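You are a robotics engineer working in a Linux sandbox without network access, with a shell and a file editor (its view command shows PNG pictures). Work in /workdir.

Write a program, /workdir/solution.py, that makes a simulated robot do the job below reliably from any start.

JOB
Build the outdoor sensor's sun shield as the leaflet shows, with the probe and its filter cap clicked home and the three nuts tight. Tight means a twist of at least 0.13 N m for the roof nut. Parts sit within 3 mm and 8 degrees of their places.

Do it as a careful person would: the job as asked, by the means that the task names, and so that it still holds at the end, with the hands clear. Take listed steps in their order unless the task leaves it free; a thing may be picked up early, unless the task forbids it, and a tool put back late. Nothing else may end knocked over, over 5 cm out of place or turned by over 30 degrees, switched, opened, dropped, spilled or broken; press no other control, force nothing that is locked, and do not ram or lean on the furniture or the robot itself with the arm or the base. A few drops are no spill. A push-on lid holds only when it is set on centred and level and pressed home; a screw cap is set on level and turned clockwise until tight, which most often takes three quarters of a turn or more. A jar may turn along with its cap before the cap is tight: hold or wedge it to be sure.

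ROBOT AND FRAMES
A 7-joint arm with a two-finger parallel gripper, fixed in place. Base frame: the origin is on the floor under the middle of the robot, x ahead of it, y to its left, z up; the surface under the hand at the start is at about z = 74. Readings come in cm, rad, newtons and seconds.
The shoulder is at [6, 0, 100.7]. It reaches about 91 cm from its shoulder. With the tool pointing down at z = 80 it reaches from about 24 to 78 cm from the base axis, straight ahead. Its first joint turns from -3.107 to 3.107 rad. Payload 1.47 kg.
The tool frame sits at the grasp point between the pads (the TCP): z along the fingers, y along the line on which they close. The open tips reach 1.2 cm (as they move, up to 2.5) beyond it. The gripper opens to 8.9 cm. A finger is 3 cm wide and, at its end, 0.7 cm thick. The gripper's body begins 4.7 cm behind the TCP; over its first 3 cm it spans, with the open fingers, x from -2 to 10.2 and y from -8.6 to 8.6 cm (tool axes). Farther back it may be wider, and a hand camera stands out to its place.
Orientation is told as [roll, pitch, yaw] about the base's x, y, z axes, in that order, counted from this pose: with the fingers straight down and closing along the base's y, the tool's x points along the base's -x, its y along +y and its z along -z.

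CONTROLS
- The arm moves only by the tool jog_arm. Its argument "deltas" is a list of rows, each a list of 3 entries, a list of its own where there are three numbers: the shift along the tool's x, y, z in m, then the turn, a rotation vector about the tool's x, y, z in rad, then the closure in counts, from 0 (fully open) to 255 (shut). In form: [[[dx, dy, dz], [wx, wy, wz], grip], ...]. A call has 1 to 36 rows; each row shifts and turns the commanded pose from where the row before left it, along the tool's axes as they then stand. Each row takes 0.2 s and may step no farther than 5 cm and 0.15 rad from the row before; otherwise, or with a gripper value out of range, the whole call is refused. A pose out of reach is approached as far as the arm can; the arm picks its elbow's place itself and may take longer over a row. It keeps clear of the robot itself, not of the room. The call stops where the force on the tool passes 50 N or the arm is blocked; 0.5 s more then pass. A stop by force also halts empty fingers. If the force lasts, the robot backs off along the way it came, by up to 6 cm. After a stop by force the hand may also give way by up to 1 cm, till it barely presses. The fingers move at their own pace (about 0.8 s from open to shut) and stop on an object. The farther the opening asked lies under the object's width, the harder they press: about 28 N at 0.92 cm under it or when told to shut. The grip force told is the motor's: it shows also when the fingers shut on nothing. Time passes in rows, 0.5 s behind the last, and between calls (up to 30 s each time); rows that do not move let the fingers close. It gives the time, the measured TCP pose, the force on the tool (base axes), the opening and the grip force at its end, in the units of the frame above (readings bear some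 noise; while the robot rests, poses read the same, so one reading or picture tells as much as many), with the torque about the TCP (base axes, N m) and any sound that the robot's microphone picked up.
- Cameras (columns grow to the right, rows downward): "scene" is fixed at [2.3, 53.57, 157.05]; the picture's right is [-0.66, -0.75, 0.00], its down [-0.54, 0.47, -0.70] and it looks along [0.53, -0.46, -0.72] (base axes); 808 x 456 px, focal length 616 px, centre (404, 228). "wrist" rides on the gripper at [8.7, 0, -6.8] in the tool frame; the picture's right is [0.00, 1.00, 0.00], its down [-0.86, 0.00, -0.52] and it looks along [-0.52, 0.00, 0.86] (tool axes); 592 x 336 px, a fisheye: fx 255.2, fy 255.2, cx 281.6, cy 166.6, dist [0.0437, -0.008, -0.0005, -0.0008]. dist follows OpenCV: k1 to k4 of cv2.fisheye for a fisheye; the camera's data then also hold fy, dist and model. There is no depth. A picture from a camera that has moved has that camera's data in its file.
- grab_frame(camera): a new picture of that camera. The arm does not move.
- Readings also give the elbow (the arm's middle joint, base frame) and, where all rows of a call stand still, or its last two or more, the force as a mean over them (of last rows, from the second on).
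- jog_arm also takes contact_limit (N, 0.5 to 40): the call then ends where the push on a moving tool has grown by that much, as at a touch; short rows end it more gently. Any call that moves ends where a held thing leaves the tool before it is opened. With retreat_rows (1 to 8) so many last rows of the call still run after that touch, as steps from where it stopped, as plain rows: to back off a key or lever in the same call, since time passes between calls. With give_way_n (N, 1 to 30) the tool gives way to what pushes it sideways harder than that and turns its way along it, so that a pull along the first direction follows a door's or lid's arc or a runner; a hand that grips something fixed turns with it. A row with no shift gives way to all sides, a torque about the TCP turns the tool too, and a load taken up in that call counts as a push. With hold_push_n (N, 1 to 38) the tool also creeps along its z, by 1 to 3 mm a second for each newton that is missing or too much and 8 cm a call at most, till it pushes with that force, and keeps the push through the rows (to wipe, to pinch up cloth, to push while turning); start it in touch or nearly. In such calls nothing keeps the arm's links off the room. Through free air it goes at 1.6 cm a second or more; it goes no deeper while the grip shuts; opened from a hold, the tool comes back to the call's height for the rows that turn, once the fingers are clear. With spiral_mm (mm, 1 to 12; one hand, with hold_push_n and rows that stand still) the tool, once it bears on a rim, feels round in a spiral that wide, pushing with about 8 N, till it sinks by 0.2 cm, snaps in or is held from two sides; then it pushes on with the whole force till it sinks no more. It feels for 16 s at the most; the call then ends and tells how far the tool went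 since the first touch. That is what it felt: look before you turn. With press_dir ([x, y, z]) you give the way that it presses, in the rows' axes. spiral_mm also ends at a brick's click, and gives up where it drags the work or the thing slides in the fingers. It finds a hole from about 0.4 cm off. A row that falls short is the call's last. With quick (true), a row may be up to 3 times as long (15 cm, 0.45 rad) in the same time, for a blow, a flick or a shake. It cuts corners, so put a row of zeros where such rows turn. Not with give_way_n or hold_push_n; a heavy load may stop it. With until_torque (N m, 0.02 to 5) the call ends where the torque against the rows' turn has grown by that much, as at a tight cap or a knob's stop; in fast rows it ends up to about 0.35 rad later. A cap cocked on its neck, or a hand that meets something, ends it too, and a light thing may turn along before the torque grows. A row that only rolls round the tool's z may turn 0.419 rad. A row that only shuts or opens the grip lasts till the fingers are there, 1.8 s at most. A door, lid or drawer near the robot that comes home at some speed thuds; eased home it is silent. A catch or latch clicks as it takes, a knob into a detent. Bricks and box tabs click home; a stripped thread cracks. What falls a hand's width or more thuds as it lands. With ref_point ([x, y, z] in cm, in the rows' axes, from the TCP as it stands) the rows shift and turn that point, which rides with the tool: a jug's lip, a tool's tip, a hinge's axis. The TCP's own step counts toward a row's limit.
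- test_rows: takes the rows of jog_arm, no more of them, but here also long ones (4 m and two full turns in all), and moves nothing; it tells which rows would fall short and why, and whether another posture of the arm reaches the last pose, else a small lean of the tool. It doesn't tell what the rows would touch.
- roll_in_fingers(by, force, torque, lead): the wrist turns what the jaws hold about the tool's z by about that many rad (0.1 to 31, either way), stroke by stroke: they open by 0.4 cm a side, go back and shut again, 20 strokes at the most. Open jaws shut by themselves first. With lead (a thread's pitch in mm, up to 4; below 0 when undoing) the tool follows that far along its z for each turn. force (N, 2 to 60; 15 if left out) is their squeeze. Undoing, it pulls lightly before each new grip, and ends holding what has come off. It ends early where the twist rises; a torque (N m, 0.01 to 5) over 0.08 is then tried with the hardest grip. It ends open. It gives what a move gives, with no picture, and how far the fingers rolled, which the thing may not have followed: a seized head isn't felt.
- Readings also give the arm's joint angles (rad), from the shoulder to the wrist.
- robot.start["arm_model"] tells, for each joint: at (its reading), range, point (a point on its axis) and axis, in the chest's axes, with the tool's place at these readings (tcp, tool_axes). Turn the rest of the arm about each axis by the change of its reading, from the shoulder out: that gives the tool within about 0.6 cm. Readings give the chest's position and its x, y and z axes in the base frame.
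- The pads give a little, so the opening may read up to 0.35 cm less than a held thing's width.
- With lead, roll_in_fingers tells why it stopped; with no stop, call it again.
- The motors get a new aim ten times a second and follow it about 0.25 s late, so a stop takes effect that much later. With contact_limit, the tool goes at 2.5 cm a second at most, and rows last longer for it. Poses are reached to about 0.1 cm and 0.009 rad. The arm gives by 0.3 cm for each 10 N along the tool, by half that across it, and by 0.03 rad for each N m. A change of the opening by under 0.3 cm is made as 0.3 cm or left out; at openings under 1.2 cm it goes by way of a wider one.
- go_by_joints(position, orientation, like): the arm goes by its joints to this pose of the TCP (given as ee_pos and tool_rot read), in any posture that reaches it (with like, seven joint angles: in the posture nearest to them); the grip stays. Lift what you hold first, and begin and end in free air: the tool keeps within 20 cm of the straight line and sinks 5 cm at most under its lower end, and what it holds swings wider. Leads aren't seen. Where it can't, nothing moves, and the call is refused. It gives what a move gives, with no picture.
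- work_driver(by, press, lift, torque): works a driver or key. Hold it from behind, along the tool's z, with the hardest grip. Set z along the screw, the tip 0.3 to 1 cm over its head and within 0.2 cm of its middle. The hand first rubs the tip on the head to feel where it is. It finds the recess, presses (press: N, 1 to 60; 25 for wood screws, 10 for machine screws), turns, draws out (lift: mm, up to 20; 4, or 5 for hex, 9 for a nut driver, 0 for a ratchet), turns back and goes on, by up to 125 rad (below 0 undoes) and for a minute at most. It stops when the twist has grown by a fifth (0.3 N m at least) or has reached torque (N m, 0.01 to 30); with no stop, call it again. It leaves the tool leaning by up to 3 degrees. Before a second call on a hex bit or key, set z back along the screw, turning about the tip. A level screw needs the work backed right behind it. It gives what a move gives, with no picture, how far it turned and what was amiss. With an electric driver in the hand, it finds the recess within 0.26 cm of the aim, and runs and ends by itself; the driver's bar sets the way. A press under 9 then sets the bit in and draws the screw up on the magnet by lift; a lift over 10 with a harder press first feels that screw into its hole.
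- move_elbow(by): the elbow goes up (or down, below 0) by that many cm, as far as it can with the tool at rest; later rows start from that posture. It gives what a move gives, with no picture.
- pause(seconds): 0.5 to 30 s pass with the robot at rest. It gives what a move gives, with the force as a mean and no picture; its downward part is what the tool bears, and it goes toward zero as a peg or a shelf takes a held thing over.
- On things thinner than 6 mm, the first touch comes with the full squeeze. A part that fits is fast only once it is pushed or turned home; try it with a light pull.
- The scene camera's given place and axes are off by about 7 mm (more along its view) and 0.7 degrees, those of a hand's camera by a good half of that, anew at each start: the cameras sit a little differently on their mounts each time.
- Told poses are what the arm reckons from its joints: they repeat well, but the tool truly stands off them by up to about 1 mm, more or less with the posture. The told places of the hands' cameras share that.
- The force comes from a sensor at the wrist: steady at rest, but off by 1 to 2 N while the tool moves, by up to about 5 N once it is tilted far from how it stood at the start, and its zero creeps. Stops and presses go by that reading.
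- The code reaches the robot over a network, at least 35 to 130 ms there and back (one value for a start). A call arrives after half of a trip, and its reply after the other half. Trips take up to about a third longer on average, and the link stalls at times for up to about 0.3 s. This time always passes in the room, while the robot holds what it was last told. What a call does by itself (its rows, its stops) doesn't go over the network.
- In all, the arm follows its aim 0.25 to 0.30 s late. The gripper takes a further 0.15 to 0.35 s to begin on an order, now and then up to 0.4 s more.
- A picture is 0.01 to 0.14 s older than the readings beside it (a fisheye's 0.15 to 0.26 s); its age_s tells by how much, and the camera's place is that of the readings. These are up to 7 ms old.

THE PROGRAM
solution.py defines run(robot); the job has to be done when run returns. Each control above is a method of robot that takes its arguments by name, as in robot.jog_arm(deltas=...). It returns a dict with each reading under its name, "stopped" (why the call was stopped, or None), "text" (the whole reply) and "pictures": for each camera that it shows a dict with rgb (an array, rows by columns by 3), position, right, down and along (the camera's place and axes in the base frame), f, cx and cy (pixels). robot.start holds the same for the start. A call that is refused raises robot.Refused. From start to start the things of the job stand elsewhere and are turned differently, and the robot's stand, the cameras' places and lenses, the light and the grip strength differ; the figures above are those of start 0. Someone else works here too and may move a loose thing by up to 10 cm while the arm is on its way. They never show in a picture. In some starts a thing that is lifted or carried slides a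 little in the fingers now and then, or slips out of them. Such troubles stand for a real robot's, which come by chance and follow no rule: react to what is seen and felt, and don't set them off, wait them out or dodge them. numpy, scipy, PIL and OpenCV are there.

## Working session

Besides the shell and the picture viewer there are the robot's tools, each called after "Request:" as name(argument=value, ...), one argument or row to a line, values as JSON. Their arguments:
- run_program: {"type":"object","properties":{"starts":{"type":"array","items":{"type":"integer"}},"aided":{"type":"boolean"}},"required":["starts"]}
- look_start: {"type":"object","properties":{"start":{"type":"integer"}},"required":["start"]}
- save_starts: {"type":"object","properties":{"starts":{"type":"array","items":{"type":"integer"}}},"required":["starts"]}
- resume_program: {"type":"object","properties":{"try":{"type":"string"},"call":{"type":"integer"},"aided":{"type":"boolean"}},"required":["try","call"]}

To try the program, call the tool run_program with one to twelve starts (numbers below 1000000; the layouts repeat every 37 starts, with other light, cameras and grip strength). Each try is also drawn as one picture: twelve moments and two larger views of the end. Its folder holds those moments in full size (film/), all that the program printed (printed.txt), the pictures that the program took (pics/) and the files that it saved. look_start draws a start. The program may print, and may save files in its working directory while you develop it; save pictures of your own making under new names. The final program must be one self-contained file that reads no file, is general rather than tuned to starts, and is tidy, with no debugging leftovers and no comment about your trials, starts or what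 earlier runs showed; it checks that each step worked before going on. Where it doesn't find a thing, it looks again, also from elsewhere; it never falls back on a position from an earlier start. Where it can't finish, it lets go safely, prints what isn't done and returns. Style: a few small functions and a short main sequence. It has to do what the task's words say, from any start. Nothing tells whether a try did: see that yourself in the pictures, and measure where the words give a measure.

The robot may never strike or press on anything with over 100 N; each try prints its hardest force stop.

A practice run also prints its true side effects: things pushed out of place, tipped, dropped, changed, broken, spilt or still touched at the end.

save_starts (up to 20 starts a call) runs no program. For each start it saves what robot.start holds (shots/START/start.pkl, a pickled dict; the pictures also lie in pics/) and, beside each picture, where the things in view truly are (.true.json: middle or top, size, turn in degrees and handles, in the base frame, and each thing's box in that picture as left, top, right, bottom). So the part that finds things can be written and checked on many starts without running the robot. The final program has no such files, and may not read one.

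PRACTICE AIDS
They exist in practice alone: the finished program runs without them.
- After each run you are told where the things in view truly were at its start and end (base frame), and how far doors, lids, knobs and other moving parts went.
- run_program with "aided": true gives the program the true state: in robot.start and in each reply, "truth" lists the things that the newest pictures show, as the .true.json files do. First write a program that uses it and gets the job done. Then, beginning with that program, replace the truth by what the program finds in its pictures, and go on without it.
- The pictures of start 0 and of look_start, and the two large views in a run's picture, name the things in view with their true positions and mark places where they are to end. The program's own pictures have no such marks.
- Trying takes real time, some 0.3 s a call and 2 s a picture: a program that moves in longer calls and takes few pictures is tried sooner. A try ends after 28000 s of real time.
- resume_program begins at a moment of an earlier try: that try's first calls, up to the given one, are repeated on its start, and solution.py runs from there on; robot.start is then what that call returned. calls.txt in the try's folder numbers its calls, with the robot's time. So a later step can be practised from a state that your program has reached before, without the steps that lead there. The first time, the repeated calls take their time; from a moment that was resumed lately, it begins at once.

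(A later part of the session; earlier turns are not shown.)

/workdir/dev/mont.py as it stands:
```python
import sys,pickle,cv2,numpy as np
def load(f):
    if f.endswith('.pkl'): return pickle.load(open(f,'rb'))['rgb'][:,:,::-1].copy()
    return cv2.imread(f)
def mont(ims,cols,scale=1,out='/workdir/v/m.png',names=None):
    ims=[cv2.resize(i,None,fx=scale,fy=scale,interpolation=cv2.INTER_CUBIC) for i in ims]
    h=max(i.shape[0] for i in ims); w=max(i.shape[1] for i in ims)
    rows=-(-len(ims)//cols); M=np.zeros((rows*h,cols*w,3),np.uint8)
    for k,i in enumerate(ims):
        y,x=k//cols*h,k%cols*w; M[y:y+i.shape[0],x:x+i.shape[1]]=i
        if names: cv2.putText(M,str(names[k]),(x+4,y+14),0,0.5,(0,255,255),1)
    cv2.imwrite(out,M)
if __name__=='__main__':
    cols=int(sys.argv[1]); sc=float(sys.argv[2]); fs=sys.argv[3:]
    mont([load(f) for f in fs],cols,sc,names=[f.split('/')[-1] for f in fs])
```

```bash
cd /workdir; cat src/e_bench.py src/f_grasp.py
```

```text
# ---------------------------------------------------------------- the bench and the ways over it

class Bench:
    """What is known of the table: the board, the loose things, and the foot with what is built on it."""

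    def __init__(self, frame, half):
        self.frame, self.half, self.loose, self.fixed, self.built = frame, half, [], [], []

    @property
    def things(self):
        return self.loose + self.fixed + self.built

    def surface(self, points):
        return np.where(np.all(np.abs(carry(inv(self.frame), points)[..., :2]) < self.half, -1), BOARD, TABLE)

    def beyond(self, points):
        """How far the points lie outside the work area: the board and the table beside and before it."""
        x, y, _ = np.moveaxis(carry(inv(self.frame), points), -1, 0)
        return np.max([x - self.half[0] + 0.5, np.abs(y) - self.half[1] - 4, -x - self.half[0] - 20], 0)

    def headroom(self, points):
        """The least height of the points over the ground, which is taken to rise behind and beside the board."""
        x, y, _ = carry(inv(self.frame), points).T
        bank = np.maximum(1.8 * (x - self.half[0] - 2), np.minimum(2 * (np.abs(y) - self.half[1] - 4), 13))
        return np.min(points[:, 2] - np.maximum(self.surface(points), TABLE + bank))

    def rim_near(self, point):
        near = np.clip(carry(inv(self.frame), point)[:2] + np.arange(-6, 6, 0.3)[:, None], -self.half, self.half)
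        sides = [np.where(np.arange(2) == k, side * self.half, near) for k in range(2) for side in (-1, 1)]
        return carry(self.frame, np.pad(np.vstack(sides), ((0, 0), (0, 1)), constant_values=-0.1))

    def gaps(self, tool, opening, held=None, skip=None):
        """The room that the hand, with a held part, has to the ground, to the board's rim and to things."""
        boxes = hand_boxes(opening)
        corners = carry(tool, [corner for box in boxes for corner in itertools.product(*box.T)])
        corners[32:, 2] -= 0.7
        rooms = [self.headroom(np.vstack([corners, carry(tool, held.skin())]) if held else corners)]
        skins = [thing.skin() for thing in self.things if thing is not skip and apart(thing.middle, tool[:3, 3]) < 28]
        for points in (self.rim_near(tool[:3, 3]), np.vstack(skins + [np.zeros((1, 3))])):
            local = carry(inv(tool), points)[:, None]
            rooms.append(norm(np.maximum(np.maximum(boxes[:, 0] - local, local - boxes[:, 1]), 0), axis=-1).min())
            if held:
                solid = Piece([(held.radius, 0), (held.radius, held.height)])
                rooms[-1] = min(rooms[-1], solid.gap(carry(inv(tool @ held.pose), points)).min())
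        return rooms

    def crowding(self, tool, opening, skip=None):
        """A cost that grows as the hand comes near things; infinite where it would touch."""
        ground, rim, things = self.gaps(tool, opening, skip=skip)
        return 0.15 / rim + 0.6 / things if ground > 0.08 and rim > 0.15 and things > 0.2 else np.inf

    def wrist_is_clear(self, points):
        """Whether the wrist, given the joints' points, keeps off the table and the things on it."""
        links = np.linspace(points[3], points[4], 6)[3:]
        skins = np.vstack([thing.skin() for thing in self.things] + [np.zeros((1, 3))])
        return links[:, 2].min() > BOARD + 5.5 and norm(skins[:, None] - links, axis=-1).min() > 6

    def hides(self, point, eye):
        """Whether the foot, with what is built on it, stands between the point and the eye."""
        sight = np.linspace(point, eye, 30)
        return any(np.any((apart(sight, foot.middle) < 6.5) & (sight[:, 2] < BOARD + ROD_TOP))
                   for foot in self.built[:1] if apart(point, foot.middle) > 6)

    def free_spots(self, near, radius):
        """Places on the board, within easy reach, that have room for a part of this radius; the best first."""
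        spots = carry(self.frame, level_grid(0, 40, 2)).reshape(-1, 3)
        spots = spots[np.all(np.abs(carry(inv(self.frame), spots)[:, :2]) < self.half - max(radius, 4.5) - 1, -1)]
        room = np.min([apart(spots, thing.middle) - thing.radius - 3 * (thing.kind == 'foot')
                       for thing in self.things], 0) - radius
        cost = apart(spots, near) / 12 - np.minimum(room, 3 if radius > 3 else 7) + np.maximum(apart(spots, 0) - 66, 0)
        cost[room < 0.8] = np.inf
        while cost.min() < np.inf:
            yield spots[cost.argmin()]
            cost[apart(spots, spots[cost.argmin()]) < 6] = np.inf

    def take_stock(self, views, centre, span):
        """Replaces what was known around the centre by what the views show there."""
        seen = [thing for thing in self.loose if apart(thing.middle, centre) < span - 1
                and any(view.sees(thing.middle[None], self.built)[0] for view in views)]
        kept = [thing for thing in self.loose if thing not in seen]
        found = find_discs(views, centre, span, self)
        found += find_small(views, centre, span, self, kept + self.fixed + found)
        self.loose = found + [thing for thing in kept
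                              if all(apart(thing.middle, new.middle) > max(thing.radius, new.radius) for new in found)]


class Pilot:
    """Brings the hand over the bench without touching anything."""

    def __init__(self, arm, bench):
        self.arm, self.bench = arm, bench

    def reachable(self, options):
        """Yields, cheapest first, those (cost, tool pose, ...) options that the arm can take up and leave upward."""
        for option in sorted((option for option in options if option[0] < np.inf), key=lambda option: option[0]):
            joints = self.arm.solve(option[1])
            if (joints is not None and self.bench.wrist_is_clear(self.arm.chain(joints)[1])
                    and self.arm.solve(raised(option[1], 4), joints) is not None):
                yield option

    def room(self, tool):
        return min(self.bench.gaps(tool, self.arm.opening, self.arm.held))

    def swing_is_clear(self, start, end):
        chains = map(self.arm.chain, np.linspace(start, end, 3 + int(np.abs(end - start).max() / 0.06)))
        return all(self.room(tool) > 1.5 and self.bench.wrist_is_clear(points) for tool, points, _ in chains)

    def travel(self, goal):
        """Rises as far as is needed, swings over by the joints and comes down to the goal."""
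        arm, joints, heights = self.arm, self.arm.solve(goal), (0, 3, 6, 10, 15, 21)
        if joints is None:
            return False
        starts = {lift: arm.solve(raised(arm.aim, lift), arm.joints) for lift in heights
                  if self.room(raised(arm.aim, lift)) > 1.5}
        ends = {drop: arm.solve(raised(goal, drop), joints) for drop in heights if self.room(raised(goal, drop)) > 1.5}
        for lift, drop in sorted(itertools.product(starts, ends), key=lambda pair: sum(pair) + max(pair)):
            if starts[lift] is not None and ends[drop] is not None and self.swing_is_clear(starts[lift], ends[drop]):
                return ((not lift or arm.rise(lift)) and arm.swing(raised(goal, drop), ends[drop])
                        and (not drop or arm.slide(goal, contact_limit=8)))
        return False

    def view_of(self, point, distance, heading, unlike=None):
        """Looks at the point from about this heading; from another side than the unlike view, if given."""
        options = []
        for turn, lean, far in itertools.product(np.arange(-150, 181, 30) * DEG, (0, 20, 40, 55), (1, 1.3, 1.7)):
            attitude = hand(heading + turn, lean * DEG)
            eye = point - carry(attitude, (-0.36, 0, 0.933)) * distance * far
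            tool = pose(eye) @ attitude @ pose((-8.7, 0, 6.8))
            alike = 0 if unlike is None else max(0, 0.6 - norm(unit(eye - point) - unit(unlike.eye - point)))
            options.append((abs(turn) / 3 + lean / 40 + 2 * far + 2 * self.bench.hides(point, eye) + 5 * alike, tool))
        clear = (tool for _, tool in self.reachable(options) if self.room(tool) > 2)
        if not any(map(self.travel, itertools.islice(clear, 4))):
            raise GiveUp('the arm finds no place to look from')
        return self.arm.look()


# ---------------------------------------------------------------- ways to hold a part

Grasp = collections.namedtuple('Grasp', 'cost tool opening width detours')
HEADINGS = np.arange(0, 360, 15) * DEG
LAYING = ((0, 0), (0, 1.1), (0, -1.1), (15, -0.6), (30, -0.3), (45, 0), (58, 0.2))


def pinch(point, heading, lean, along, down, width):
    """The tool pose whose lowest pad corner lies along toward the heading and down below the point."""
    corner = np.array([-1.5 * np.sign(lean), 0, tip_reach(width)])
    return pose(point + along * toward(heading) - (0, 0, down)) @ hand(heading, lean * DEG) @ pose(-corner)


def disc_holds(disc):
    """Louvres by the collar, with the fingers clear of the holes, and the roof by its knob."""
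    piece = disc.pieces[0]
    point, width = np.array([0, 0, piece.heights[-2] + 0.13]), 2 * piece.radii[-1]
    for heading in THIRDS + 60 * DEG:
        yield disc.pose @ pinch(point, heading, 0, 0 if disc.kind == 'roof' else -0.8, 0, width), width, 0
    outward = bearing(disc.middle) - bearing(disc.pose[:3, 0])
    for turn, lean in itertools.product((0, -20, 20, -45, 45), (15, 25, 35, 45, 55)):
        along = np.tan(lean * DEG) * 0.3 - 0.3 / np.tan(lean * DEG)
        tool = pinch(point, outward + turn * DEG, lean, max(along, -0.6), 0, width)
        yield disc.pose @ tool, width, 1 + lean / 100 + abs(turn) / 300


def lying_holds(part):
    """Leaning toward the part's top, so that a quarter turn sets it upright; else from above, to lay it anew."""
    width, down, top = 2 * part.radius, part.radius - 0.15, bearing(part.axis)
    point = carry(part.pose, (0, 0, {'nut': 1.65, 'probe': 3.9}.get(part.kind, part.height / 2)))
    for heading in (top, top + np.pi)[:1 + part.either_way]:
        if part.kind == 'nut':
            yield pinch(point, heading, -30, 1.12, down, width), width, 1
        else:
            yield pinch(point, heading, -30, 0.58 * down, down, width), width, 0
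    for heading, (lean, along) in itertools.product((top, top + np.pi), LAYING):
        detours = 2 + lean / 200 + abs(along) / 20
        yield pinch(point, heading, lean, along, down, width), width, detours
        yield pinch(part.middle, heading + np.pi / 2, lean, along, down, part.height), part.height, detours + 0.2


def standing_holds(part):
    """From above, except what goes between the rods or has to be turned over: that from the side."""
    width, top, upright = 2 * part.radius, part.middle + (0, 0, part.height / 2), part.axis[2] > 0
    for heading in HEADINGS:
        if part.kind == 'probe':
            yield pinch(top, heading, 60, -0.55, 4.1, width), width, 0
            continue
        if part.kind == 'sleeve':
            for along, down in itertools.product((0, 0.9, -0.9), (1.1, 0.6)):
                yield pinch(top, heading, 0, along, down, width), width, 0.05 * abs(along) + 0.2 * (1.1 - down)
            continue
        yield pinch(top, heading, 0, 0, 0.75, width), width, 0 if upright and part.kind == 'nut' else 3
        if not upright:
            yield pinch(top, heading, 65, -0.1, part.height - 0.15, width), width, 2
        elif part.kind == 'cap':
            yield pinch(top, heading, 60, -0.55, part.height - 0.15, width), width, 0


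def grasps(bench, part):
    """The ways to take the part. detours counts how often it has to be put down before it can be fitted."""
    holds = disc_holds if part.kind in DISCS else lying_holds if part.lying else standing_holds
    for (tool, width, detours), spare in itertools.product(holds(part), (1.6, 0.7)):
        awkward = abs(wrap(heading_of(tool) - bearing(part.middle))) / 10 + 0.3 / spare
        cost = 3 * detours + awkward + bench.crowding(tool, width + spare, part)
        yield Grasp(cost, tool, width + spare, width, int(detours))


def upright_lean(held):
    """The lean of the hand at which the held part stands upright."""
    return np.arctan2(held.axis[0], -held.axis[2])


def as_gripped(part, tool):
    """The part in the tool frame, once the pads have centred and squared it."""
    held = Thing(part.kind, inv(tool) @ part.pose)
    if part.either_way and held.axis[2] > 0:
        held = held.reversed()
    if part.kind not in DISCS and abs(held.axis[1]) < 0.7:
        held.pose = pose(held.middle) @ inv(hand(0, upright_lean(held))) @ pose(-held.pieces[0].middle)
    held.pose[1, 3] -= held.middle[1]
    return held


def settings(held, spot):
    """(cost, tool pose, the part at rest) for the ways to put the held part down on the spot."""
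    across, upright = abs(held.axis[1]) > 0.7, upright_lean(held)
    turns = (0,) if held.kind in DISCS else (90, -90) if held.kind == 'probe' else (0, 90, -90)
    for heading, lean in itertools.product(HEADINGS[::2], [0] if across else wrap(upright + np.array(turns) * DEG)):
        if -37 * DEG < lean < 67 * DEG:
            tool = hand(heading, lean)
            part = Thing(held.kind, tool @ held.pose)
            tool = pose(spot - (*part.middle[:2], part.skin()[:, 2].min() if part.lying else part.pose[2, 3])) @ tool
            pads = carry(tool, [(side, 0, tip_reach(2 * held.radius)) for side in (-1.5, 1.5)])
            fall = max(spot[2] + 0.1 - pads[:, 2].min(), 0)
            if fall < (1.3 if part.lying else 0.15):
                yield fall + abs(lean) / 10, raised(tool, fall), Thing(held.kind, tool @ held.pose)
```

```bash
cd /workdir; cat src/g_job.py; cat dev/main.py dev/h.py; cat dev/cfg.json
```

```text
# ---------------------------------------------------------------- the job

SURVEY = ((0, 40, 0), (16, 38, 0), (8, 32, 110), (-8, 32, -110), (-16, 38, 0))
MOUNT_PLAY = np.array([0.4, 0.4, 0.6, 0.008, 0.008, 0.008])
RELEASE = 0.55
FEELING = [(0, 0), (1, 0), (-1, 0), (0, 1), (0, -1), (2, 0), (-2, 0), (1, 1), (-1, -1), (1, -1), (-1, 1)]


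class Job:
    def __init__(self, robot):
        self.arm, pictures = Arm(robot), robot.start['pictures']
        views = [View(pictures['scene']), View(pictures['wrist'], self.arm.mount, self.arm.pose, self.arm.opening)]
        board = find_board(views, self.arm.pose[:3, 3])
        if board is None:
            board = find_board([View(robot.grab_frame(camera='scene')['pictures']['scene'])], self.arm.pose[:3, 3])
        if board is None:
            raise GiveUp('the board is not to be seen')
        self.bench = Bench(*board)
        self.pilot = Pilot(self.arm, self.bench)

    @property
    def foot(self):
        return self.bench.built[0]

    def overview(self, attempt):
        """Pictures of the whole board; each attempt takes them from other places."""
        frame, shift = self.bench.frame, (0, -8, 5)[attempt % 3]
        return [self.pilot.view_of(carry(frame, (shift, y, 0)), far, bearing(frame[:3, 0]) + (turn + 4 * shift) * DEG)
                for y, far, turn in SURVEY]

    def get_to_know(self):
        """Finds the foot and the parts, and corrects the camera's mount on them."""
        bench, foot = self.bench, Thing('foot', self.bench.frame.copy())
        for attempt in range(3):
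            views = self.overview(attempt)
            if find_foot(views, [foot], bench.frame[:3, 3], 30):
                break
        else:
            raise GiveUp('the foot is not to be seen')
        bench.built = [foot]
        discs = find_discs(views, bench.frame[:3, 3], 50, bench)
        groups = [([disc], play(0.5, 0, 0, 3)) for disc in discs + [foot] if disc.axis[2] > 0.995]
        fit(views, groups, [foot], (6, 5, 4, 3, 2, 1.5), MOUNT_PLAY)
        find_foot(views, [foot], foot.middle, 3)
        fit(views, groups, [foot], (2, 1.5, 1.5), MOUNT_PLAY)
        bench.frame, bench.half = find_board(views, bench.frame[:3, 3]) or (bench.frame, bench.half)
        bench.take_stock(views, bench.frame[:3, 3], 55)

    def next_of(self, kind, near):
        return min((thing for thing in self.bench.loose if thing.kind == kind), default=None,
                   key=lambda thing: apart(thing.middle, near))

    def find(self, kind):
        """A loose part of this kind, as close pictures show it."""
        bench, pilot = self.bench, self.pilot
        for attempt in range(4):
            part = self.next_of(kind, self.arm.pose[:3, 3])
            if part:
                views = [pilot.view_of(part.middle, 22 if kind in DISCS else 19, bearing(part.middle))]
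                if kind not in DISCS:
                    views.append(pilot.view_of(part.middle, 19, heading_of(self.arm.pose), views[0]))
                bench.take_stock(views, part.middle, 11)
                seen = self.next_of(kind, part.middle)
                if seen and apart(seen.middle, part.middle) < 3:
                    self.refit(views, seen)
                    return seen, views
                if seen and apart(seen.middle, part.middle) < 11:
                    continue
            views = self.overview(attempt)
            bench.take_stock(views, bench.frame[:3, 3], 55)
        raise GiveUp(f'no {kind} is to be seen')

    def refit(self, views, part):
        """Fits a loose part to the pictures and tells how well the last of them shows it."""
        spread = play(0.3, 0.05, 2, 5) if part.kind in DISCS else play(0.3, 0.02, 0.3, 10 * part.lying)
        others = [thing for thing in self.bench.things if apart(thing.middle, part.middle) < 14]
        fit(views, [([part], spread)], others, (4, 3, 2, 1.5))
        return agreement(views[-1:], part, others)

    def pick(self, kind):
        """Takes a part of this kind; tells whether it is held in the way in which it can be fitted."""
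        arm, bench = self.arm, self.bench
        part, views = self.find(kind)
        for _ in range(3):
            if kind == 'cap' and part.either_way:
                bench.loose.remove(part)
                part = find_mouth(views, part)
                bench.loose.append(part)
            grasp = next(self.pilot.reachable(grasps(bench, part)), None)
            if grasp is None:
                raise GiveUp(f'the fingers cannot get at the {kind}')
            if norm(turn_of(inv(arm.pose) @ grasp.tool)) < 0.2 and apart(arm.pose[:3, 3], grasp.tool[:3, 3]) < 1:
                break
            arm.grip(grasp.opening)
            if not self.pilot.travel(raised(grasp.tool, 3.5)):
                raise Retry('there is no way to it')
            views.append(arm.look())
            shown = self.refit(views[-1:] if kind in DISCS else views, part)
            note('hover', kind, shown, grasp.cost, grasp.detours)
            if shown < 0.25:
                raise Retry('it is not where it was')
        if abs(arm.opening - grasp.opening) > 0.3:
            arm.grip(grasp.opening)
        if not (arm.slide(raised(grasp.tool, 0.9), 0.5, contact_limit=5) and arm.creep(grasp.tool)):
            arm.rise(4)
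            raise Retry('the fingers met something')
        arm.grip(0)
        if abs(arm.opening - grasp.width) > 0.3:
            arm.grip(grasp.opening)
            arm.rise(4)
            raise Retry('the fingers did not close on it')
        bench.loose.remove(part)
        if kind in ('probe', 'sleeve') and not part.lying:
            bench.fixed.append(Thing('holder' if kind == 'probe' else 'peg', part.pose))
        arm.held = as_gripped(part, arm.pose)
        arm.rise(1.5, 0.5)
        arm.rise(2.5)
        self.see_held(arm.look())
        return not grasp.detours

    def see_held(self, view):
        """Measures how the part sits in the fingers, and gives it as it now is in the base frame."""
        arm = self.arm
        part = Thing(arm.held.kind, arm.pose @ arm.held.pose)
        axes = np.kron(np.eye(2), arm.pose[:3, :3])
        spread = np.diag([0.25, 0.03, 0.1, 0.5 * DEG, 3 * DEG, 5 * DEG]) ** 2
        fit([view], [([part], axes @ spread @ axes.T)], (), (5, 4, 3, 2, 1.5, 1.5))
        shown = agreement([view], part, [])
        note('held', shown, (inv(arm.pose) @ part.pose - arm.held.pose)[:3, 3], (inv(arm.pose) @ part.pose)[:3, 2:].T)
        arm.held.pose = inv(arm.pose) @ part.pose
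        return part

    def put_down(self):
        """Sets the held part on a free spot, so that it is easier to take next."""
        arm, bench, held = self.arm, self.bench, self.arm.held
        options, opening = [], arm.opening + 1.2
        for spot in itertools.islice(bench.free_spots(arm.pose[:3, 3], held.radius), 3):
            for cost, tool, part in settings(held, spot):
                options.append((cost + len(options) / 100 + bench.crowding(tool, opening), tool, part))
        ranked = []
        for cost, tool, part in itertools.islice(self.pilot.reachable(options), 14):
            then = next(self.pilot.reachable(grasps(bench, part)), None)
            ranked += [(cost + then.cost, tool, part)] if then else []
            if then and not then.detours and not part.lying:
                break
        for _, tool, part in sorted(ranked, key=lambda option: option[0])[:3]:
            if self.pilot.travel(raised(tool, 2)):
                arm.slide(raised(tool, 0.4), 0.5, contact_limit=4) and arm.rise(-0.45, 0.12, contact_limit=3)
                arm.grip(opening)
                arm.rise(3)
                bench.loose.append(part)
                return
        raise GiveUp(f'there is no place to put the {held.kind} down')

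    def see_foot(self, view, blockers=()):
        """Measures where the foot stands, and tells whether the picture shows it there."""
        built = self.bench.built
        frames, before = [thing.pose for thing in built], self.foot.pose
        shown = [built[0]] + [thing for thing in built[1:] if thing.kind in DISCS or len(built) < 4][-1:]
        fit([view], [(shown, play(0.3, 0.05, 0.1, 2))], [*built, *blockers], (4, 3, 2, 1.5, 1.5))
        motion = self.foot.pose @ inv(before)
        for thing, frame in zip(built, frames):
            thing.pose = motion @ frame
        share = agreement([view], self.foot, [*built, *blockers])
        note('foot', share, self.foot.pose[:3, 3], (self.foot.pose - before)[:3, 3], turn_of(motion) / DEG)
        return share > 0.25

    def thread_on(self, seat, entry):
        """Sets the held part over its seat and lowers it until it has entered; gives how it is turned."""
        arm, bench, held = self.arm, self.bench, self.arm.held

        def tool_at(turn, height):
            return raised(self.foot.pose @ seat @ spin(turn), height) @ inv(held.pose)

        options = []
        for turn in HEADINGS if held.kind in ('sleeve', 'nut') else THIRDS:
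            tool = tool_at(turn, entry - 0.8 if held.kind in DISCS + ('sleeve', 'nut') else 0)
            hidden = bench.hides(carry(tool, held.middle), carry(tool, (8.7, 0, -6.8)))
            awkward = abs(wrap(heading_of(tool) - bearing(self.foot.middle))) / 5
            options.append((bench.crowding(tool, arm.opening + RELEASE) + awkward + hidden, tool, turn))
        for cost, _, turn in itertools.islice(self.pilot.reachable(options), 3):
            if self.pilot.travel(tool_at(turn, entry + 1.2)):
                break
        else:
            raise GiveUp(f'the {held.kind} cannot be brought to its place')
        note('place', cost, heading_of(arm.pose) / DEG)
        for count, offset in enumerate(FEELING):
            if count % 5 == 0:
                view = arm.look()
                if not self.see_foot(view, [self.see_held(view)]):
                    raise Retry('the foot is not where it was')
            shift = pose(carry(spin(heading_of(arm.pose)), (*offset, 0)) * 0.08)
            arm.creep(shift @ tool_at(turn, entry + 0.25))
            if arm.rise(-0.95, 0.12, contact_limit=3):
                return tool_at(turn, 0), turn
            note('blocked', offset, arm.pose[2, 3] - tool_at(turn, entry)[2, 3], arm.force)
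            if held.kind in ('nut', 'probe', 'cap') and arm.pose[2, 3] < tool_at(turn, entry - 0.3)[2, 3]:
                return tool_at(turn, 0), turn
            arm.rise(1.0)
        raise Retry('it does not go on')

    def click_home(self):
        """Presses the held part down, a little harder each time, until it clicks."""
        arm = self.arm
        rest = arm.force[2]
        for _ in range(14):
            arm.rise(-0.3, 0.1)
            note('press', arm.pose[2, 3], arm.force, arm.reply.get('heard'))
            if 'snap' in str(arm.reply.get('heard')) or arm.force[2] - rest > 42:
                break
        clicked = 'snap' in str(arm.reply.get('heard'))
        arm.slide(raised(arm.aim, max(arm.force[2] - rest, 0) / 25), 0.3)
        return clicked

    def fit_part(self, kind, seat, entry):
        arm, bench = self.arm, self.bench
        home, turn = self.thread_on(seat, entry)
        if kind in ('probe', 'cap'):
            self.click_home()
        else:
            height = next(height for height in np.arange(0, entry, 0.1)
                          if bench.crowding(raised(home, height), arm.opening + RELEASE) < np.inf)
            arm.rise(min(home[2, 3] + height - arm.pose[2, 3], 0), 0.4, contact_limit=6)
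        arm.grip(arm.opening + RELEASE)
        part = Thing(kind, self.foot.pose @ seat @ spin(turn))
        bench.built.append(part)
        if kind == 'nut':
            self.tighten(part)
        arm.rise(6, 1.0)
        view = arm.look()
        self.see_foot(view)
        seen = Thing(kind, part.pose)
        fit([view], [([seen], play(0.05, 0.5, 2, 1))], bench.built[:-1])
        note('placed', kind, agreement([view], seen, bench.built[:-1]), (inv(part.pose) @ seen.pose)[:3, 3])

    def tighten(self, nut):
        arm = self.arm
        for _ in range(3):
            arm.read(arm.robot.roll_in_fingers(by=31, force=15, torque=0.17, lead=0.8))
            note('roll', arm.reply['text'][-600:])
            if arm.reply['stopped']:
                break

    def build(self, kind, seat, entry):
        for _ in range(8):
            try:
                if self.pick(kind):
                    return self.fit_part(kind, seat, entry)
                self.put_down()
            except Retry as trouble:
                print(f'{kind}: {trouble}; trying again')
                if self.arm.held:
                    self.put_down()
        raise GiveUp(f'the {kind} could not be fitted')


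def leaflet():
    """The leaflet's steps: each part, its seat on the foot, and how far over the seat it starts to enter."""
    def on_rods(kind, height, places=((0, 0, 0),)):
        return [(kind, raised(pose(place), height), ROD_TOP - height) for place in places]

    rods = ROD_CIRCLE * toward(THIRDS)
    steps = [('probe', pose((0, 0, 2.0)), 1.0), ('cap', pose((0, 0, 7.0)), 1.2)]
    for level in range(7):
        steps += on_rods('ring' if level < 6 else 'shut louvre', 1.8 + 1.6 * level)
    return steps + on_rods('sleeve', 13.0, rods) + on_rods('roof', 13.8) + on_rods('nut', 15.0, rods)


def note(*words):
    pass
"""development wrapper: records, logs, saves and restores the job's state"""
import sys,os,pickle,traceback,time,glob,json
sys.path.insert(0,'/workdir/dev')
import sol
from sol import *
from rec import Rec
np.set_printoptions(suppress=True,linewidth=200,precision=2)
def run(robot):
    cfg=json.load(open('/workdir/dev/cfg.json')); robot=Rec(robot); first=0
    sol.note=lambda *w: robot.log('   >',*[round(float(x),2) if isinstance(x,(float,np.floating)) else x for x in w])
    sol.print=lambda *w: (print(*w),robot.log('   !!',*w))
    t0=time.process_time()
    try:
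        if robot.start['time']>1:
            f=[f for f in glob.glob('/workdir/runs/*/state*.pkl') if abs(float(f.split('_t')[-1][:-4])-robot.start['time'])<.3 and pickle.load(open(f,'rb'))[3]==robot.start['ee_pos']]
            job,first,robot.n,_=pickle.load(open(sorted(f)[-1],'rb')); job.arm.robot=robot
        else:
            job=Job(robot); job.get_to_know(); robot.log('   > mount',job.arm.mount*[1,1,1,100,100,100],[t.kind for t in job.bench.loose])
        for k,step in list(enumerate(leaflet()))[first:cfg.get('until',99)]:
            job.arm.rise(0); job.arm.robot=None
            pickle.dump((job,k,robot.n,job.arm.reply['ee_pos']),open('state%02d_c%d_t%.1f.pkl'%(k,robot.n,job.arm.reply['time']),'wb')); job.arm.robot=robot
            robot.log('== step',k,step[0],'cpu %.0f'%(time.process_time()-t0))
            if k in cfg.get('skip',[]): continue
            job.build(*step)
        print('done',job.arm.reply['time'])
    except Exception:
        tb=traceback.format_exc(); robot.log(tb); print(tb.splitlines()[-1])
import sys,glob,pickle,types,os,time
sys.path[:0]=['/workdir/dev','/workdir']
def build():
    src=''.join(open(f).read() for f in sorted(glob.glob('/workdir/src/[a-z]_*.py'))); t='/workdir/dev/sol%d.tmp'%os.getpid(); open(t,'w').write(src); os.replace(t,'/workdir/dev/sol.py')
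build()
from sol import *
from mont import mont
np.set_printoptions(suppress=True,linewidth=170,precision=3)
def old(f,mount):
    d=pickle.load(open('/workdir/runs/'+f+'.pkl','rb')); T=np.eye(4)
    if 'R' in d: T[:3,:3]=d['R']; T[:3,3]=d['p']
    else: T[:3,:3]=np.column_stack([d['right'],d['down'],d['along']]); T=View(d).told@inv(CAM)
    v=View(d,mount,T,d.get('width',8.89)); v.truth=d.get('truth'); return v
CAM=pose((8.7,0,-6.8)); CAM[:3,:3]=np.array([[0,1,0],[-.8555,0,-.5179],[-.5179,0,.8555]]).T
def draw(v,things,at=None,half=60,scale=4,blockers=(),reach=1.5):
    im=np.uint8(v.rgb[:,:,::-1]); 
    if at is None: o=np.zeros(2,int)
    else:
        o=np.round(v.project(np.array(at,float))).astype(int)-half; im=cv2.copyMakeBorder(im,*[600]*4,0)[o[1]+600:o[1]+600+2*half,o[0]+600:o[0]+600+2*half]
    im=cv2.resize(im,None,fx=scale,fy=scale,interpolation=cv2.INTER_CUBIC)
    for t in things:
        P,uv,n,_=v.outline(t,[*things,*blockers]); e,c=v.find_edges(uv,n,reach)
        for p,ee,cc in zip((uv-o+.5)*scale-.5,e,c):
            cv2.circle(im,(int(round(p[0])),int(round(p[1]))),1 if scale>2 else 0,(0,0,255) if cc<.3 else (0,255,0) if abs(ee)<.5 else (0,200,255),-1)
    return im
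def show(t): return '%s %s yaw %.1f axis %s'%(t.kind,t.pose[:3,3],bearing(t.pose[:3,0])/DEG,t.axis)
def dims(V,things,blockers,reach=2):
    """per-circle (radius,height) refinement over several things of one kind"""
    R={}
    for d in things:
      for v in V:
        for j,pc in enumerate(d.pieces):
            P,uv,n,pull=v.outline(d,blockers,[pc]); e,c=v.find_edges(uv,n,reach); L=carry(inv(d.pose),P)-pc.at; r=np.hypot(L[:,0],L[:,1]); out=unit(L*[1,1,0])@d.pose[:3,:3].T
            C=[*zip(pc.radii,pc.heights),(pc.bore,pc.heights[-1]),(pc.bore,pc.heights[0])]
            for k in range(len(P)):
                key=[(rr,hh) for rr,hh in C if abs(r[k]-rr)<1e-3 and abs(L[k,2]-hh)<1e-4] or [(round(r[k],2),-1)]
                R.setdefault((j>0,)+key[0],[]).append((pull[k]@out[k],pull[k]@d.axis,e[k],c[k]))
    for k,x in sorted(R.items()):
        x=np.array(x); w=x[:,3].copy()
        for it in range(6):
            s=np.linalg.solve((x[:,:2].T*w)@x[:,:2]+np.eye(2),(x[:,:2].T*w)@x[:,2]); w=x[:,3]/(1+((x[:,2]-x[:,:2]@s)/.5)**2)
        print('  ',d.kind,np.array(k[1:]),'->',k[1:]+s,'n',len(x),'clear %.2f'%x[:,3].mean(),'mad %.2f'%np.median(np.abs(x[:,2]-x[:,:2]@s)))
from rec import load
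def views_of(run,mount=None):
    """wrist views of a recorded run, with .n (call number) and .truth"""
    R=load(run); mount=np.zeros(6) if mount is None else mount; V=[]; last=None; truth=[]
    for n,(name,k,o) in enumerate(R):
        if isinstance(o,str): continue
        if 'ee_pos' in o: last=o
        for t in o.get('truth',[]):
            if not any(u['name']==t['name'] and norm(np.subtract(u['centre'],t['centre']))<.3 for u in truth): truth.append(t)
        if name in('start','grab_frame') and 'wrist' in o['pictures']:
            T=pose(last['ee_pos'],Rotation.from_euler('xyz',last['tool_rot']).as_rotvec())@hand(np.pi)
            v=View(o['pictures']['wrist'],mount,T,last['width']); v.n=n; V.append(v)
    return V,View(R[0][2]['pictures']['scene']),truth
NAMES={'shield foot':'foot','louvre ring':'ring','shut louvre':'shut louvre','shield roof':'roof','sensor probe':'probe','filter cap':'cap','roof sleeve':'sleeve','roof nut':'nut'}
def versus(things,truth):
    out=[]
    for t in things:
        c=[u for u in truth if NAMES.get(u['name'])==t.kind]
        m=carry(t.pose,(0,0,max(p.heights[-1] for p in t.pieces)/2))
        u=min(c,key=lambda u:norm(m-u['centre'])) if c else None
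        if u is None or norm(m-u['centre'])>1.5: out.append('%s?%s'%(t.kind,m.round(1))); continue
        s='%s%s'%(t.kind[:2],(10*(m-u['centre'])).round().astype(int))
        if t.kind in DISCS: s+='%+.0f'%(wrap(bearing(t.pose[:3,0])-(u['yaw']+90)*DEG,120*DEG)/DEG)
        tilt=np.arccos(np.clip(t.axis[2],-1,1))/DEG
        if tilt>3 or u['tilt']: s+=' T%.0f/%.0f'%(tilt,u['tilt'])
        out.append(s)
    return ' '.join(out)
class Replay:
    """feeds recorded replies back in order"""
    class Refused(Exception): pass
    def __init__(s,run,at=0): s.R=load(run); s.start=s.R[0][2]; s.n=at
    def __getattr__(s,name):
        def call(**k):
            s.n+=1; nm,_,o=s.R[s.n]; assert nm==name,(s.n,nm,name)
            if isinstance(o,str): raise s.Refused(o)
            return o
        return call
def state(run,k):
    return pickle.load(open(glob.glob('/workdir/runs/%s/state%02d_*'%(run,k))[0],'rb'))
def at_call(run,n,mount):
    """the wrist view of call n and the truth that came with it"""
    R=load(run); last=[o for _,_,o in R[:n+1] if not isinstance(o,str) and 'ee_pos' in o][-1]; o=R[n][2]
    T=pose(last['ee_pos'],Rotation.from_euler('xyz',last['tool_rot']).as_rotvec())@hand(np.pi)
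    return View(o['pictures']['wrist'],mount,T,last['width']),o.get('truth',[])
def pics(run,what,step=None):
    """call numbers of the pictures taken by a function, within a step"""
    out=[]; k=-1
    for l in open('/workdir/runs/%s/log.txt'%run):
        if l.startswith('== step'): k=int(l.split()[2])
        w=l.split()
        if len(w)>2 and w[1]=='pic' and w[2].startswith(what) and step in(None,k): out.append(int(w[0][1:]))
    return out
{}
```

```bash
cd /workdir; cat dev/rec.py dev/t8.py dev/t9.py dev/mont.py dev/zoom.py; ls runs; ls runs/012_start1 | head -50; grep -n "== step\|   >\|!!" runs/012_start1/log.txt | head -150
```

```text
"""recording proxy used while developing"""
import pickle,time,traceback,numpy as np
class Rec:
    def __init__(s,r):
        s.r=r; s.start=r.start; s.Refused=r.Refused; s.f=open('rec.pkl','wb'); s.lg=open('log.txt','w'); s.n=0; s.t=0; s.truth=None; s.dump('start',{},r.start)
    def dump(s,name,k,o): pickle.dump((name,k,o),s.f); s.f.flush()
    def log(s,*a): print(*a,file=s.lg,flush=True)
    def __getattr__(s,name):
        def call(**k):
            s.n+=1
            try: o=getattr(s.r,name)(**k)
            except s.r.Refused as e:
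                s.dump(name,k,str(e)); s.log('#%d'%s.n,name,'REFUSED',str(e)[:200],k); raise
            s.dump(name,k,dict(o)); s.truth=o.get('truth',s.truth)
            who='<'.join(f.name for f in traceback.extract_stack()[-2:-7:-1] if f.name not in('<genexpr>','slide','rise','swing','look'))
            if name=='grab_frame': s.log('#%d'%s.n,'pic',who); return o
            std={'stopped','text','time','ee_pos','tool_rot','ft_force','moment','width','grip_force','joint angles','elbow',"joints allow a turn about the tool's z of",'chest position','chest axes','truth','pictures','mean force'}
            s.log('#%d'%s.n,name[:3],who,'t%.0f'%o['time'],o['ee_pos'],'F',o['ft_force'],'w',o['width'],(o['stopped'] or '')[:70],{k[:14]:str(v)[:90] for k,v in o.items() if k not in std and not k.startswith('stop')} or '')
            return o
        return call
def load(run):
    out=[]; f=open('/workdir/runs/%s/rec.pkl'%run,'rb')
    while True:
        try: out.append(pickle.load(f))
        except (EOFError,pickle.UnpicklingError): return out
from h import *
from tr import truth
class R: pass
def world(i):
    r=R(); r.start=pickle.load(open(f'shots/{i}/start.pkl','rb')); arm=Arm(r); T=truth(i); f=[t for t in T if t['name']=='shield foot'][0]
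    F=pose((*f['centre'][:2],75),(0,0,(f['yaw']+90)*DEG))
    v=[View(r.start['pictures']['scene'])]; fr,_=find_board(v,arm.pose[:3,3]); yaw=-45*DEG if i==16 else 0
    b=Bench(pose(f['centre'][:2]+[75],(0,0,yaw))@pose((6,0,0)),np.array([15.75,39.7])); b.built=[Thing('foot',F)]
    for t in T:
        k=NAMES[t['name']]
        if k=='foot': continue
        if k in DISCS: b.loose.append(Thing(k,pose((*t['centre'][:2],75),(0,0,(t['yaw']+90)*DEG))))
        else:
            floor=b.surface(np.array(t['centre'])); b.loose.append(resting(k,(*t['centre'][:2],floor),round(t['tilt']/90)*np.pi/2,(t['yaw']+90)*DEG))
    return arm,b
if __name__=='__main__':
  for i in range(int(sys.argv[1]),37,2):
    arm,b=world(i); P=Pilot(arm,b); out=[]; t0=time.time()
    for kind in ('probe','cap','ring','shut louvre','sleeve','roof','nut'):
        for t in [t for t in b.loose if t.kind==kind]:
            g=next(P.reachable(grasps(b,t)),None)
            if g is None: out.append('NONE %s %s'%(kind,t.middle))
            elif g.cost>1.6: out.append('%s%s %.1f'%(kind[:3],'L' if t.lying else '',g.cost))
            b.loose.remove(t)
    print(i,'%.0fs'%(time.time()-t0),*out)
from h import *
from t8 import world
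for i in (1,16,27,14,25):
    arm,b=world(i); F=b.built[0]; b.loose=[]; P=Pilot(arm,b); out=[]
    for k,(kind,seat,entry) in enumerate(leaflet()):
      for lying in ([0,1] if kind in('cap','sleeve','probe') else [0]):
        part=resting(kind,F.pose[:3,3]+(5,20,0),lying*np.pi/2,2.) if kind not in DISCS else Thing(kind,pose(F.pose[:3,3]+(0,20,0)))
        g=min(grasps(b,part),key=lambda g:g.cost); held=as_gripped(part,g.tool); assert not g.detours
        opts=[]
        for turn in THIRDS if kind in DISCS else HEADINGS:
            tool=raised(F.pose@seat@spin(turn),entry-.8 if kind not in('probe','cap') else 0)@inv(held.pose)
            opts.append((b.crowding(tool,g.width+.55)+abs(wrap(heading_of(tool)-bearing(F.middle)))/5+b.hides(carry(tool,held.middle),carry(tool,(8.7,0,-6.8))),tool,turn))
        o=list(P.reachable(opts)); 
        h=next((h for h in np.arange(0,entry,.1) if b.crowding(raised(F.pose@seat@spin(o[0][2]),h)@inv(held.pose),g.width+.55)<np.inf),-1) if o else -1
        out.append('%s%s:%d,%.1f,%.0f,h%.1f'%(kind[:2],'L'*lying,len(o),o[0][0],heading_of(o[0][1])/DEG,h) if o else 'NONE '+kind)
      b.built.append(Thing(kind,F.pose@seat))
    print(i,*out)
import sys,pickle,cv2,numpy as np
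def load(f):
    if f.endswith('.pkl'): return pickle.load(open(f,'rb'))['rgb'][:,:,::-1].copy()
    return cv2.imread(f)
def mont(ims,cols,scale=1,out='/workdir/v/m.png',names=None):
    ims=[cv2.resize(i,None,fx=scale,fy=scale,interpolation=cv2.INTER_CUBIC) for i in ims]
    h=max(i.shape[0] for i in ims); w=max(i.shape[1] for i in ims)
    rows=-(-len(ims)//cols); M=np.zeros((rows*h,cols*w,3),np.uint8)
    for k,i in enumerate(ims):
        y,x=k//cols*h,k%cols*w; M[y:y+i.shape[0],x:x+i.shape[1]]=i
        if names: cv2.putText(M,str(names[k]),(x+4,y+14),0,0.5,(0,255,255),1)
    cv2.imwrite(out,M)
if __name__=='__main__':
    cols=int(sys.argv[1]); sc=float(sys.argv[2]); fs=sys.argv[3:]
    mont([load(f) for f in fs],cols,sc,names=[f.split('/')[-1] for f in fs])
import sys,cv2,numpy as np
from mont import load,mont
# zoom.py cols scale file:x0:y0:w:h ...
ims=[];names=[]
for a in sys.argv[3:]:
    f,*b=a.split(':'); x,y,w,h=map(int,b); ims.append(load(f)[y:y+h,x:x+w]); names.append(f.split('/')[-1])
mont(ims,int(sys.argv[1]),float(sys.argv[2]),names=names)
003_start9
004_start0
005_start1
006_start10
007_start10
007_start2
007_start4
008_start10
008_start2
008_start4
009_start10
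009_start18
009_start31
010_start13
010_start15
010_start16
010_start17
010_start27
010_start28
010_start29
010_start8
011_start1
011_start15
011_start17
011_start27
011_start3
011_start4
012_start1
012_start17
012_start27
012_start3
calls.txt
film
film.png
log.txt
pics
printed.txt
rec.pkl
solution.py
state00_c11_t30.6.pkl
state01_c63_t99.4.pkl
state02_c128_t200.0.pkl
state03_c160_t248.0.pkl
state04_c191_t293.5.pkl
state05_c220_t333.2.pkl
state06_c248_t376.6.pkl
state07_c276_t416.1.pkl
state08_c304_t451.0.pkl
state09_c346_t503.5.pkl
state10_c386_t558.4.pkl
state11_c416_t600.2.pkl
state12_c452_t652.8.pkl
state13_c481_t689.7.pkl
11:   > mount [ 0.25 -0.28  0.77  0.49  0.53 -0.16] ['ring', 'ring', 'roof', 'ring', 'ring', 'ring', 'ring', 'shut louvre', 'cap', 'sleeve', 'sleeve', 'sleeve', 'nut', 'nut', 'nut', 'probe']
13:== step 0 probe cpu 11
22:   > hover probe 0.32 0.53 0
32:   > held 0.51 [-0.15  0.09 -0.1 ] [[ 0.88 -0.03 -0.48]
37:   > place 2.32 -0.81
39:   > held 0.58 [-0.12  0.01 -0.06] [[ 0.89 -0.03 -0.45]
41:   > foot 0.77 [55.65 -4.03 75.01] [ 0.06 -0.09  0.01] [ 0.06 -0.11 -0.08]
48:   > blocked (0, 0) -0.26 [ 1.3 -0.8  0.3]
56:   > blocked (1, 0) -0.26 [ 1.2 -0.7 -0.1]
64:   > blocked (-1, 0) -0.36 [ 1.1 -0.9  1.2]
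66:   > press 82.29 [ 0.  -0.8  4.9] None
68:   > press 82.2 [-0.8 -0.7  7.8] None
70:   > press 82.04 [-1.7 -0.7 10.3] None
72:   > press 81.95 [-2.9 -1.9 14.5] None
74:   > press 81.83 [-1.6 -1.9 18.3] None
76:   > press 81.44 [ 0.1 -1.7 14.9] snap
81:   > foot 0.77 [55.69 -4.02 75.02] [0.03 0.01 0.01] [ 0.03 -0.07  0.06]
82:   > placed probe 0.74 [-0.12  0.    0.02]
84:== step 1 cap cpu 13
94:   > hover cap 0.36 6.33 2
105:   > held 0.31 [-0.21 -0.   -0.  ] [[-1.   -0.01  0.03]
119:   > hover cap 0.5 0.66 0
125:   > hover cap 0.29 1.5 0
134:   > held 0.44 [-0.08  0.03  0.04] [[ 0.86  0.   -0.52]
140:   > place 3.26 120.13
142:   > held 0.47 [ 0.08 -0.01 -0.01] [[ 0.84  0.01 -0.54]
144:   > foot 0.7 [55.67 -4.   75.07] [-0.01  0.02  0.05] [ 0.    0.11 -0.06]
152:   > press 83.94 [-0.1  2.2 -1.9] None
154:   > press 83.89 [-1.   2.1  4.3] None
156:   > press 83.88 [-1.  2. 10.] None
158:   > press 83.86 [-1.9  1.8 13.8] None
160:   > press 83.75 [-4.   1.6 18.6] snap
165:   > foot 0.78 [55.62 -3.95 75.11] [-0.05  0.05  0.04] [0.05 0.1  0.08]
166:   > placed cap 0.72 [ 0.02 -0.01 -0.06]
168:== step 2 ring cpu 18
176:   > hover ring 0.8 0.46 0
187:   > held 0.74 [-0.05  0.04  0.11] [[ 0.   -0.   -1.  ]
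192:   > place 0.65 -59.68
194:   > held 0.65 [ 0.02 -0.02 -0.04] [[ 0.01 -0.   -1.  ]
196:   > foot 0.82 [55.62 -3.96 75.13] [-0.01 -0.01  0.01] [-0.   -0.01  0.26]
207:   > foot 0.75 [55.61 -4.02 75.07] [-0.01 -0.05 -0.05] [ 0.13  0.05 -0.5 ]
208:   > placed ring 0.69 [ 0.03  0.07 -0.1 ]
210:== step 3 ring cpu 19
218:   > hover ring 0.79 0.47 0
229:   > held 0.75 [ 0.05 -0.01  0.  ] [[ 0.01  0.   -1.  ]
234:   > place 0.66 -60.77
236:   > held 0.68 [-0.12  0.06 -0.04] [[ 0.01 -0.   -1.  ]
238:   > foot 0.57 [55.64 -3.92 75.08] [0.03 0.09 0.01] [-0.   -0.    0.98]
248:   > foot 0.78 [55.66 -4.01 75.11] [ 0.02 -0.08  0.03] [ 0.05  0.07 -1.05]
249:   > placed ring 0.68 [-0.03 -0.01 -0.05]
251:== step 4 ring cpu 21
258:   > hover ring 0.81 0.4 0
267:   > held 0.75 [ 0.08 -0.02 -0.05] [[ 0.   -0.   -1.  ]
272:   > place 0.66 -60.42
274:   > held 0.65 [0.05 0.07 0.01] [[ 0.01 -0.   -1.  ]
276:   > foot 0.59 [55.59 -3.99 75.13] [-0.07  0.02  0.01] [ 0.  -0.   0.5]
287:   > foot 0.79 [55.61 -4.04 75.06] [ 0.02 -0.06 -0.07] [-0.15  0.11 -0.59]
288:   > placed ring 0.72 [-0.02 -0.   -0.07]
290:== step 5 ring cpu 22
305:   > held 0.71 [-0.04 -0.04 -0.03] [[ 0.01 -0.   -1.  ]
309:   > place 0.7 -60.08
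311:   > held 0.67 [-0.06  0.09  0.03] [[ 0.01 -0.01 -1.  ]
313:   > foot 0.58 [55.54 -4.02 75.09] [-0.07  0.02  0.03] [-0.01 -0.02  0.31]
324:   > foot 0.77 [55.64 -4.03 75.05] [ 0.1  -0.01 -0.04] [ 0.03 -0.1  -0.11]
325:   > placed ring 0.7 [-0.05  0.02 -0.07]
327:== step 6 ring cpu 23
342:   > held 0.72 [-0.06  0.    0.01] [[ 0.01  0.01 -1.  ]
346:   > place 0.69 -60.31
348:   > held 0.66 [-0.02  0.04 -0.  ] [[ 0.01  0.   -1.  ]
350:   > foot 0.63 [55.6  -3.97 75.07] [-0.04  0.06  0.02] [ 0.03 -0.    0.81]
361:   > foot 0.79 [55.57 -3.97 75.05] [-0.03 -0.   -0.02] [ 0.04 -0.02 -0.87]
362:   > placed ring 0.71 [-0.01  0.03 -0.06]
364:== step 7 ring cpu 25
370:   > hover ring 0.81 0.3 0
380:   > held 0.74 [ 0.08 -0.04 -0.17] [[ 0.   -0.   -1.  ]
384:   > place 0.69 -60.19
386:   > held 0.64 [-0.03  0.06  0.03] [[ 0.01 -0.   -1.  ]
388:   > foot 0.6 [55.58 -3.93 75.06] [0.01 0.04 0.02] [-0.02 -0.02  0.61]
399:   > foot 0.73 [55.6  -3.98 75.03] [ 0.02 -0.04 -0.03] [ 0.02 -0.05 -0.76]
400:   > placed ring 0.67 [-0.03  0.01 -0.05]
402:== step 8 shut louvre cpu 26
409:   > hover shut louvre 0.67 0.41 0
418:   > held 0.63 [ 0.03  0.   -0.01] [[-0.   -0.   -1.  ]
422:   > place 0.67 -60.2
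424:   > held 0.69 [0.01 0.01 0.01] [[-0.   -0.   -1.  ]
426:   > foot 0.41 [55.63 -3.94 75.03] [0.03 0.04 0.  ] [0.02 0.02 0.03]
433:   > blocked (0, 0) -0.46 [-0.2  0.1 -0.5]
441:   > blocked (1, 0) -0.36 [-0.8  0.6  0.2]
453:   > foot 0.66 [55.61 -3.88 75.02] [-0.02  0.06 -0.01] [-0.09  0.    0.72]
454:   > placed shut louvre 0.62 [-0.02  0.01 -0.02]
456:== step 9 sleeve cpu 27
467:   > hover sleeve 0.67 0.87 0
476:   > held 0.48 [-0.04 -0.03 -0.04] [[ 0.01  0.   -1.  ]
481:   > place 0.97 0.49
483:   > held 0.56 [-0.08  0.   -0.03] [[ 0.01  0.   -1.  ]
485:   > foot 0.5 [55.63 -3.99 75.01] [ 0.03 -0.11 -0.01] [ 0.   -0.1   1.46]
492:   > blocked (0, 0) -0.65 [ 2.1 -1.5  0.2]
504:   > foot 0.45 [55.61 -3.94 74.97] [-0.02  0.05 -0.04] [ 0.   -0.08 -0.83]
505:   > placed sleeve 0.67 [ 0.    0.   -0.21]
507:== step 10 sleeve cpu 31
515:   > hover sleeve 0.62 0.72 0
526:   > held 0.43 [ 0.02 -0.02 -0.04] [[-0.   -0.   -1.  ]
531:   > place 0.99 -13.9
533:   > held 0.68 [-0.08 -0.   -0.03] [[ 0.01 -0.   -1.  ]
535:   > foot 0.68 [55.56 -3.94 74.99] [-0.05 -0.    0.02] [-0.05 -0.03 -0.93]
544:   > foot 0.63 [55.59 -3.95 74.96] [ 0.03 -0.01 -0.03] [-0.03 -0.02  0.03]
545:   > placed sleeve 0.76 [ 0.01  0.08 -0.09]
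547:== step 11 sleeve cpu 33
559:   > hover sleeve 0.62 0.77 0
570:   > held 0.43 [-0.02 -0.01 -0.04] [[ 0.    0.   -1.  ]
575:   > place 0.95 0.21
577:   > held 0.58 [-0.1   0.02  0.01] [[-0.01 -0.   -1.  ]
579:   > foot 0.64 [55.57 -4.   74.95] [-0.03 -0.05 -0.02] [-0.   -0.02 -0.2 ]
590:   > foot 0.6 [55.59 -3.99 74.92] [ 0.03  0.01 -0.03] [-0.03  0.01  0.32]
591:   > placed sleeve 0.75 [ 0.02  0.04 -0.07]
593:== step 12 roof cpu 37
599:   > hover roof 0.64 0.39 0
609:   > held 0.61 [0.04 0.05 0.  ] [[ 0.01  0.   -1.  ]
614:   > place 0.87 -59.28
616:   > held 0.57 [-0.06  0.02  0.03] [[ 0.01  0.   -1.  ]
618:   > foot 0.42 [55.57 -3.9  74.92] [-0.03  0.09  0.  ] [-0.   -0.02 -0.02]
629:   > foot 0.55 [55.59 -3.89 74.97] [0.03 0.01 0.05] [-0.01 -0.02 -0.61]
630:   > placed roof 0.51 [-0.01 -0.    0.16]
632:== step 13 nut cpu 38
644:   > hover nut 0.47 2.1 0
655:   > held 0.46 [-0.03  0.01  0.01] [[-0.01  0.01 -1.  ]
660:   > place 0.48 -0.78
662:   > held 0.7 [-0.05 -0.06  0.01] [[-0.02  0.01 -1.  ]
664:   > foot 0.5 [55.59 -3.89 75.05] [-0.    0.01  0.08] [ 0.04 -0.08 -0.69]
670:   > blocked (0, 0) -0.21 [ 3.9 -0.8 -0.4]
678:   > blocked (1, 0) -0.17 [ 0.4 -0.5  0.3]
686:   > blocked (-1, 0) -0.09 [ 0.3 -0.7  0.6]
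692:   > blocked (0, 1) -0.1 [ 0.2 -0.6  0.4]
700:   > blocked (0, -1) -0.03 [ 0.6 -0.6  0.4]
703:   > held 0.69 [0.27 0.01 0.1 ] [[-0.07  0.01 -1.  ]
705:   > foot 0.78 [55.42 -4.02 75.05] [-0.17 -0.14 -0.  ] [-0.   -0.01 -0.01]
710:   > blocked (2, 0) 0.82 [ 2.9 -0.5 -2.8]
716:   > blocked (-2, 0) 0.63 [ 0.1 -0.5  0.6]
722:   > blocked (1, 1) 0.74 [ 0.2 -0.6  0.3]
727:   > blocked (-1, -1) 0.73 [ 0.  -0.7  0.4]
732:   > blocked (1, -1) 0.75 [ 0.1 -0.5  0.6]
735:   > held 0.67 [ 0.35 -0.01  0.05] [[-0.24  0.   -0.97]
737:   > foot 0.01 [55.47 -4.05 75.06] [ 0.05 -0.02  0.01] [0.   0.   0.14]
738:   !! nut: the foot is not where it was; trying again
752:   > hover nut 0.63 0.36 0
763:   > held 0.63 [-0.   -0.01 -0.02] [[-0.02  0.01 -1.  ]
768:   > place 0.5 -1.92
770:   > held 0.68 [-0.   -0.04  0.01] [[-0.03  0.01 -1.  ]
772:   > foot 0.08 [55.68 -4.12 75.05] [ 0.21 -0.07 -0.01] [ 0.    0.01 -1.29]
773:   !! nut: the foot is not where it was; trying again
```

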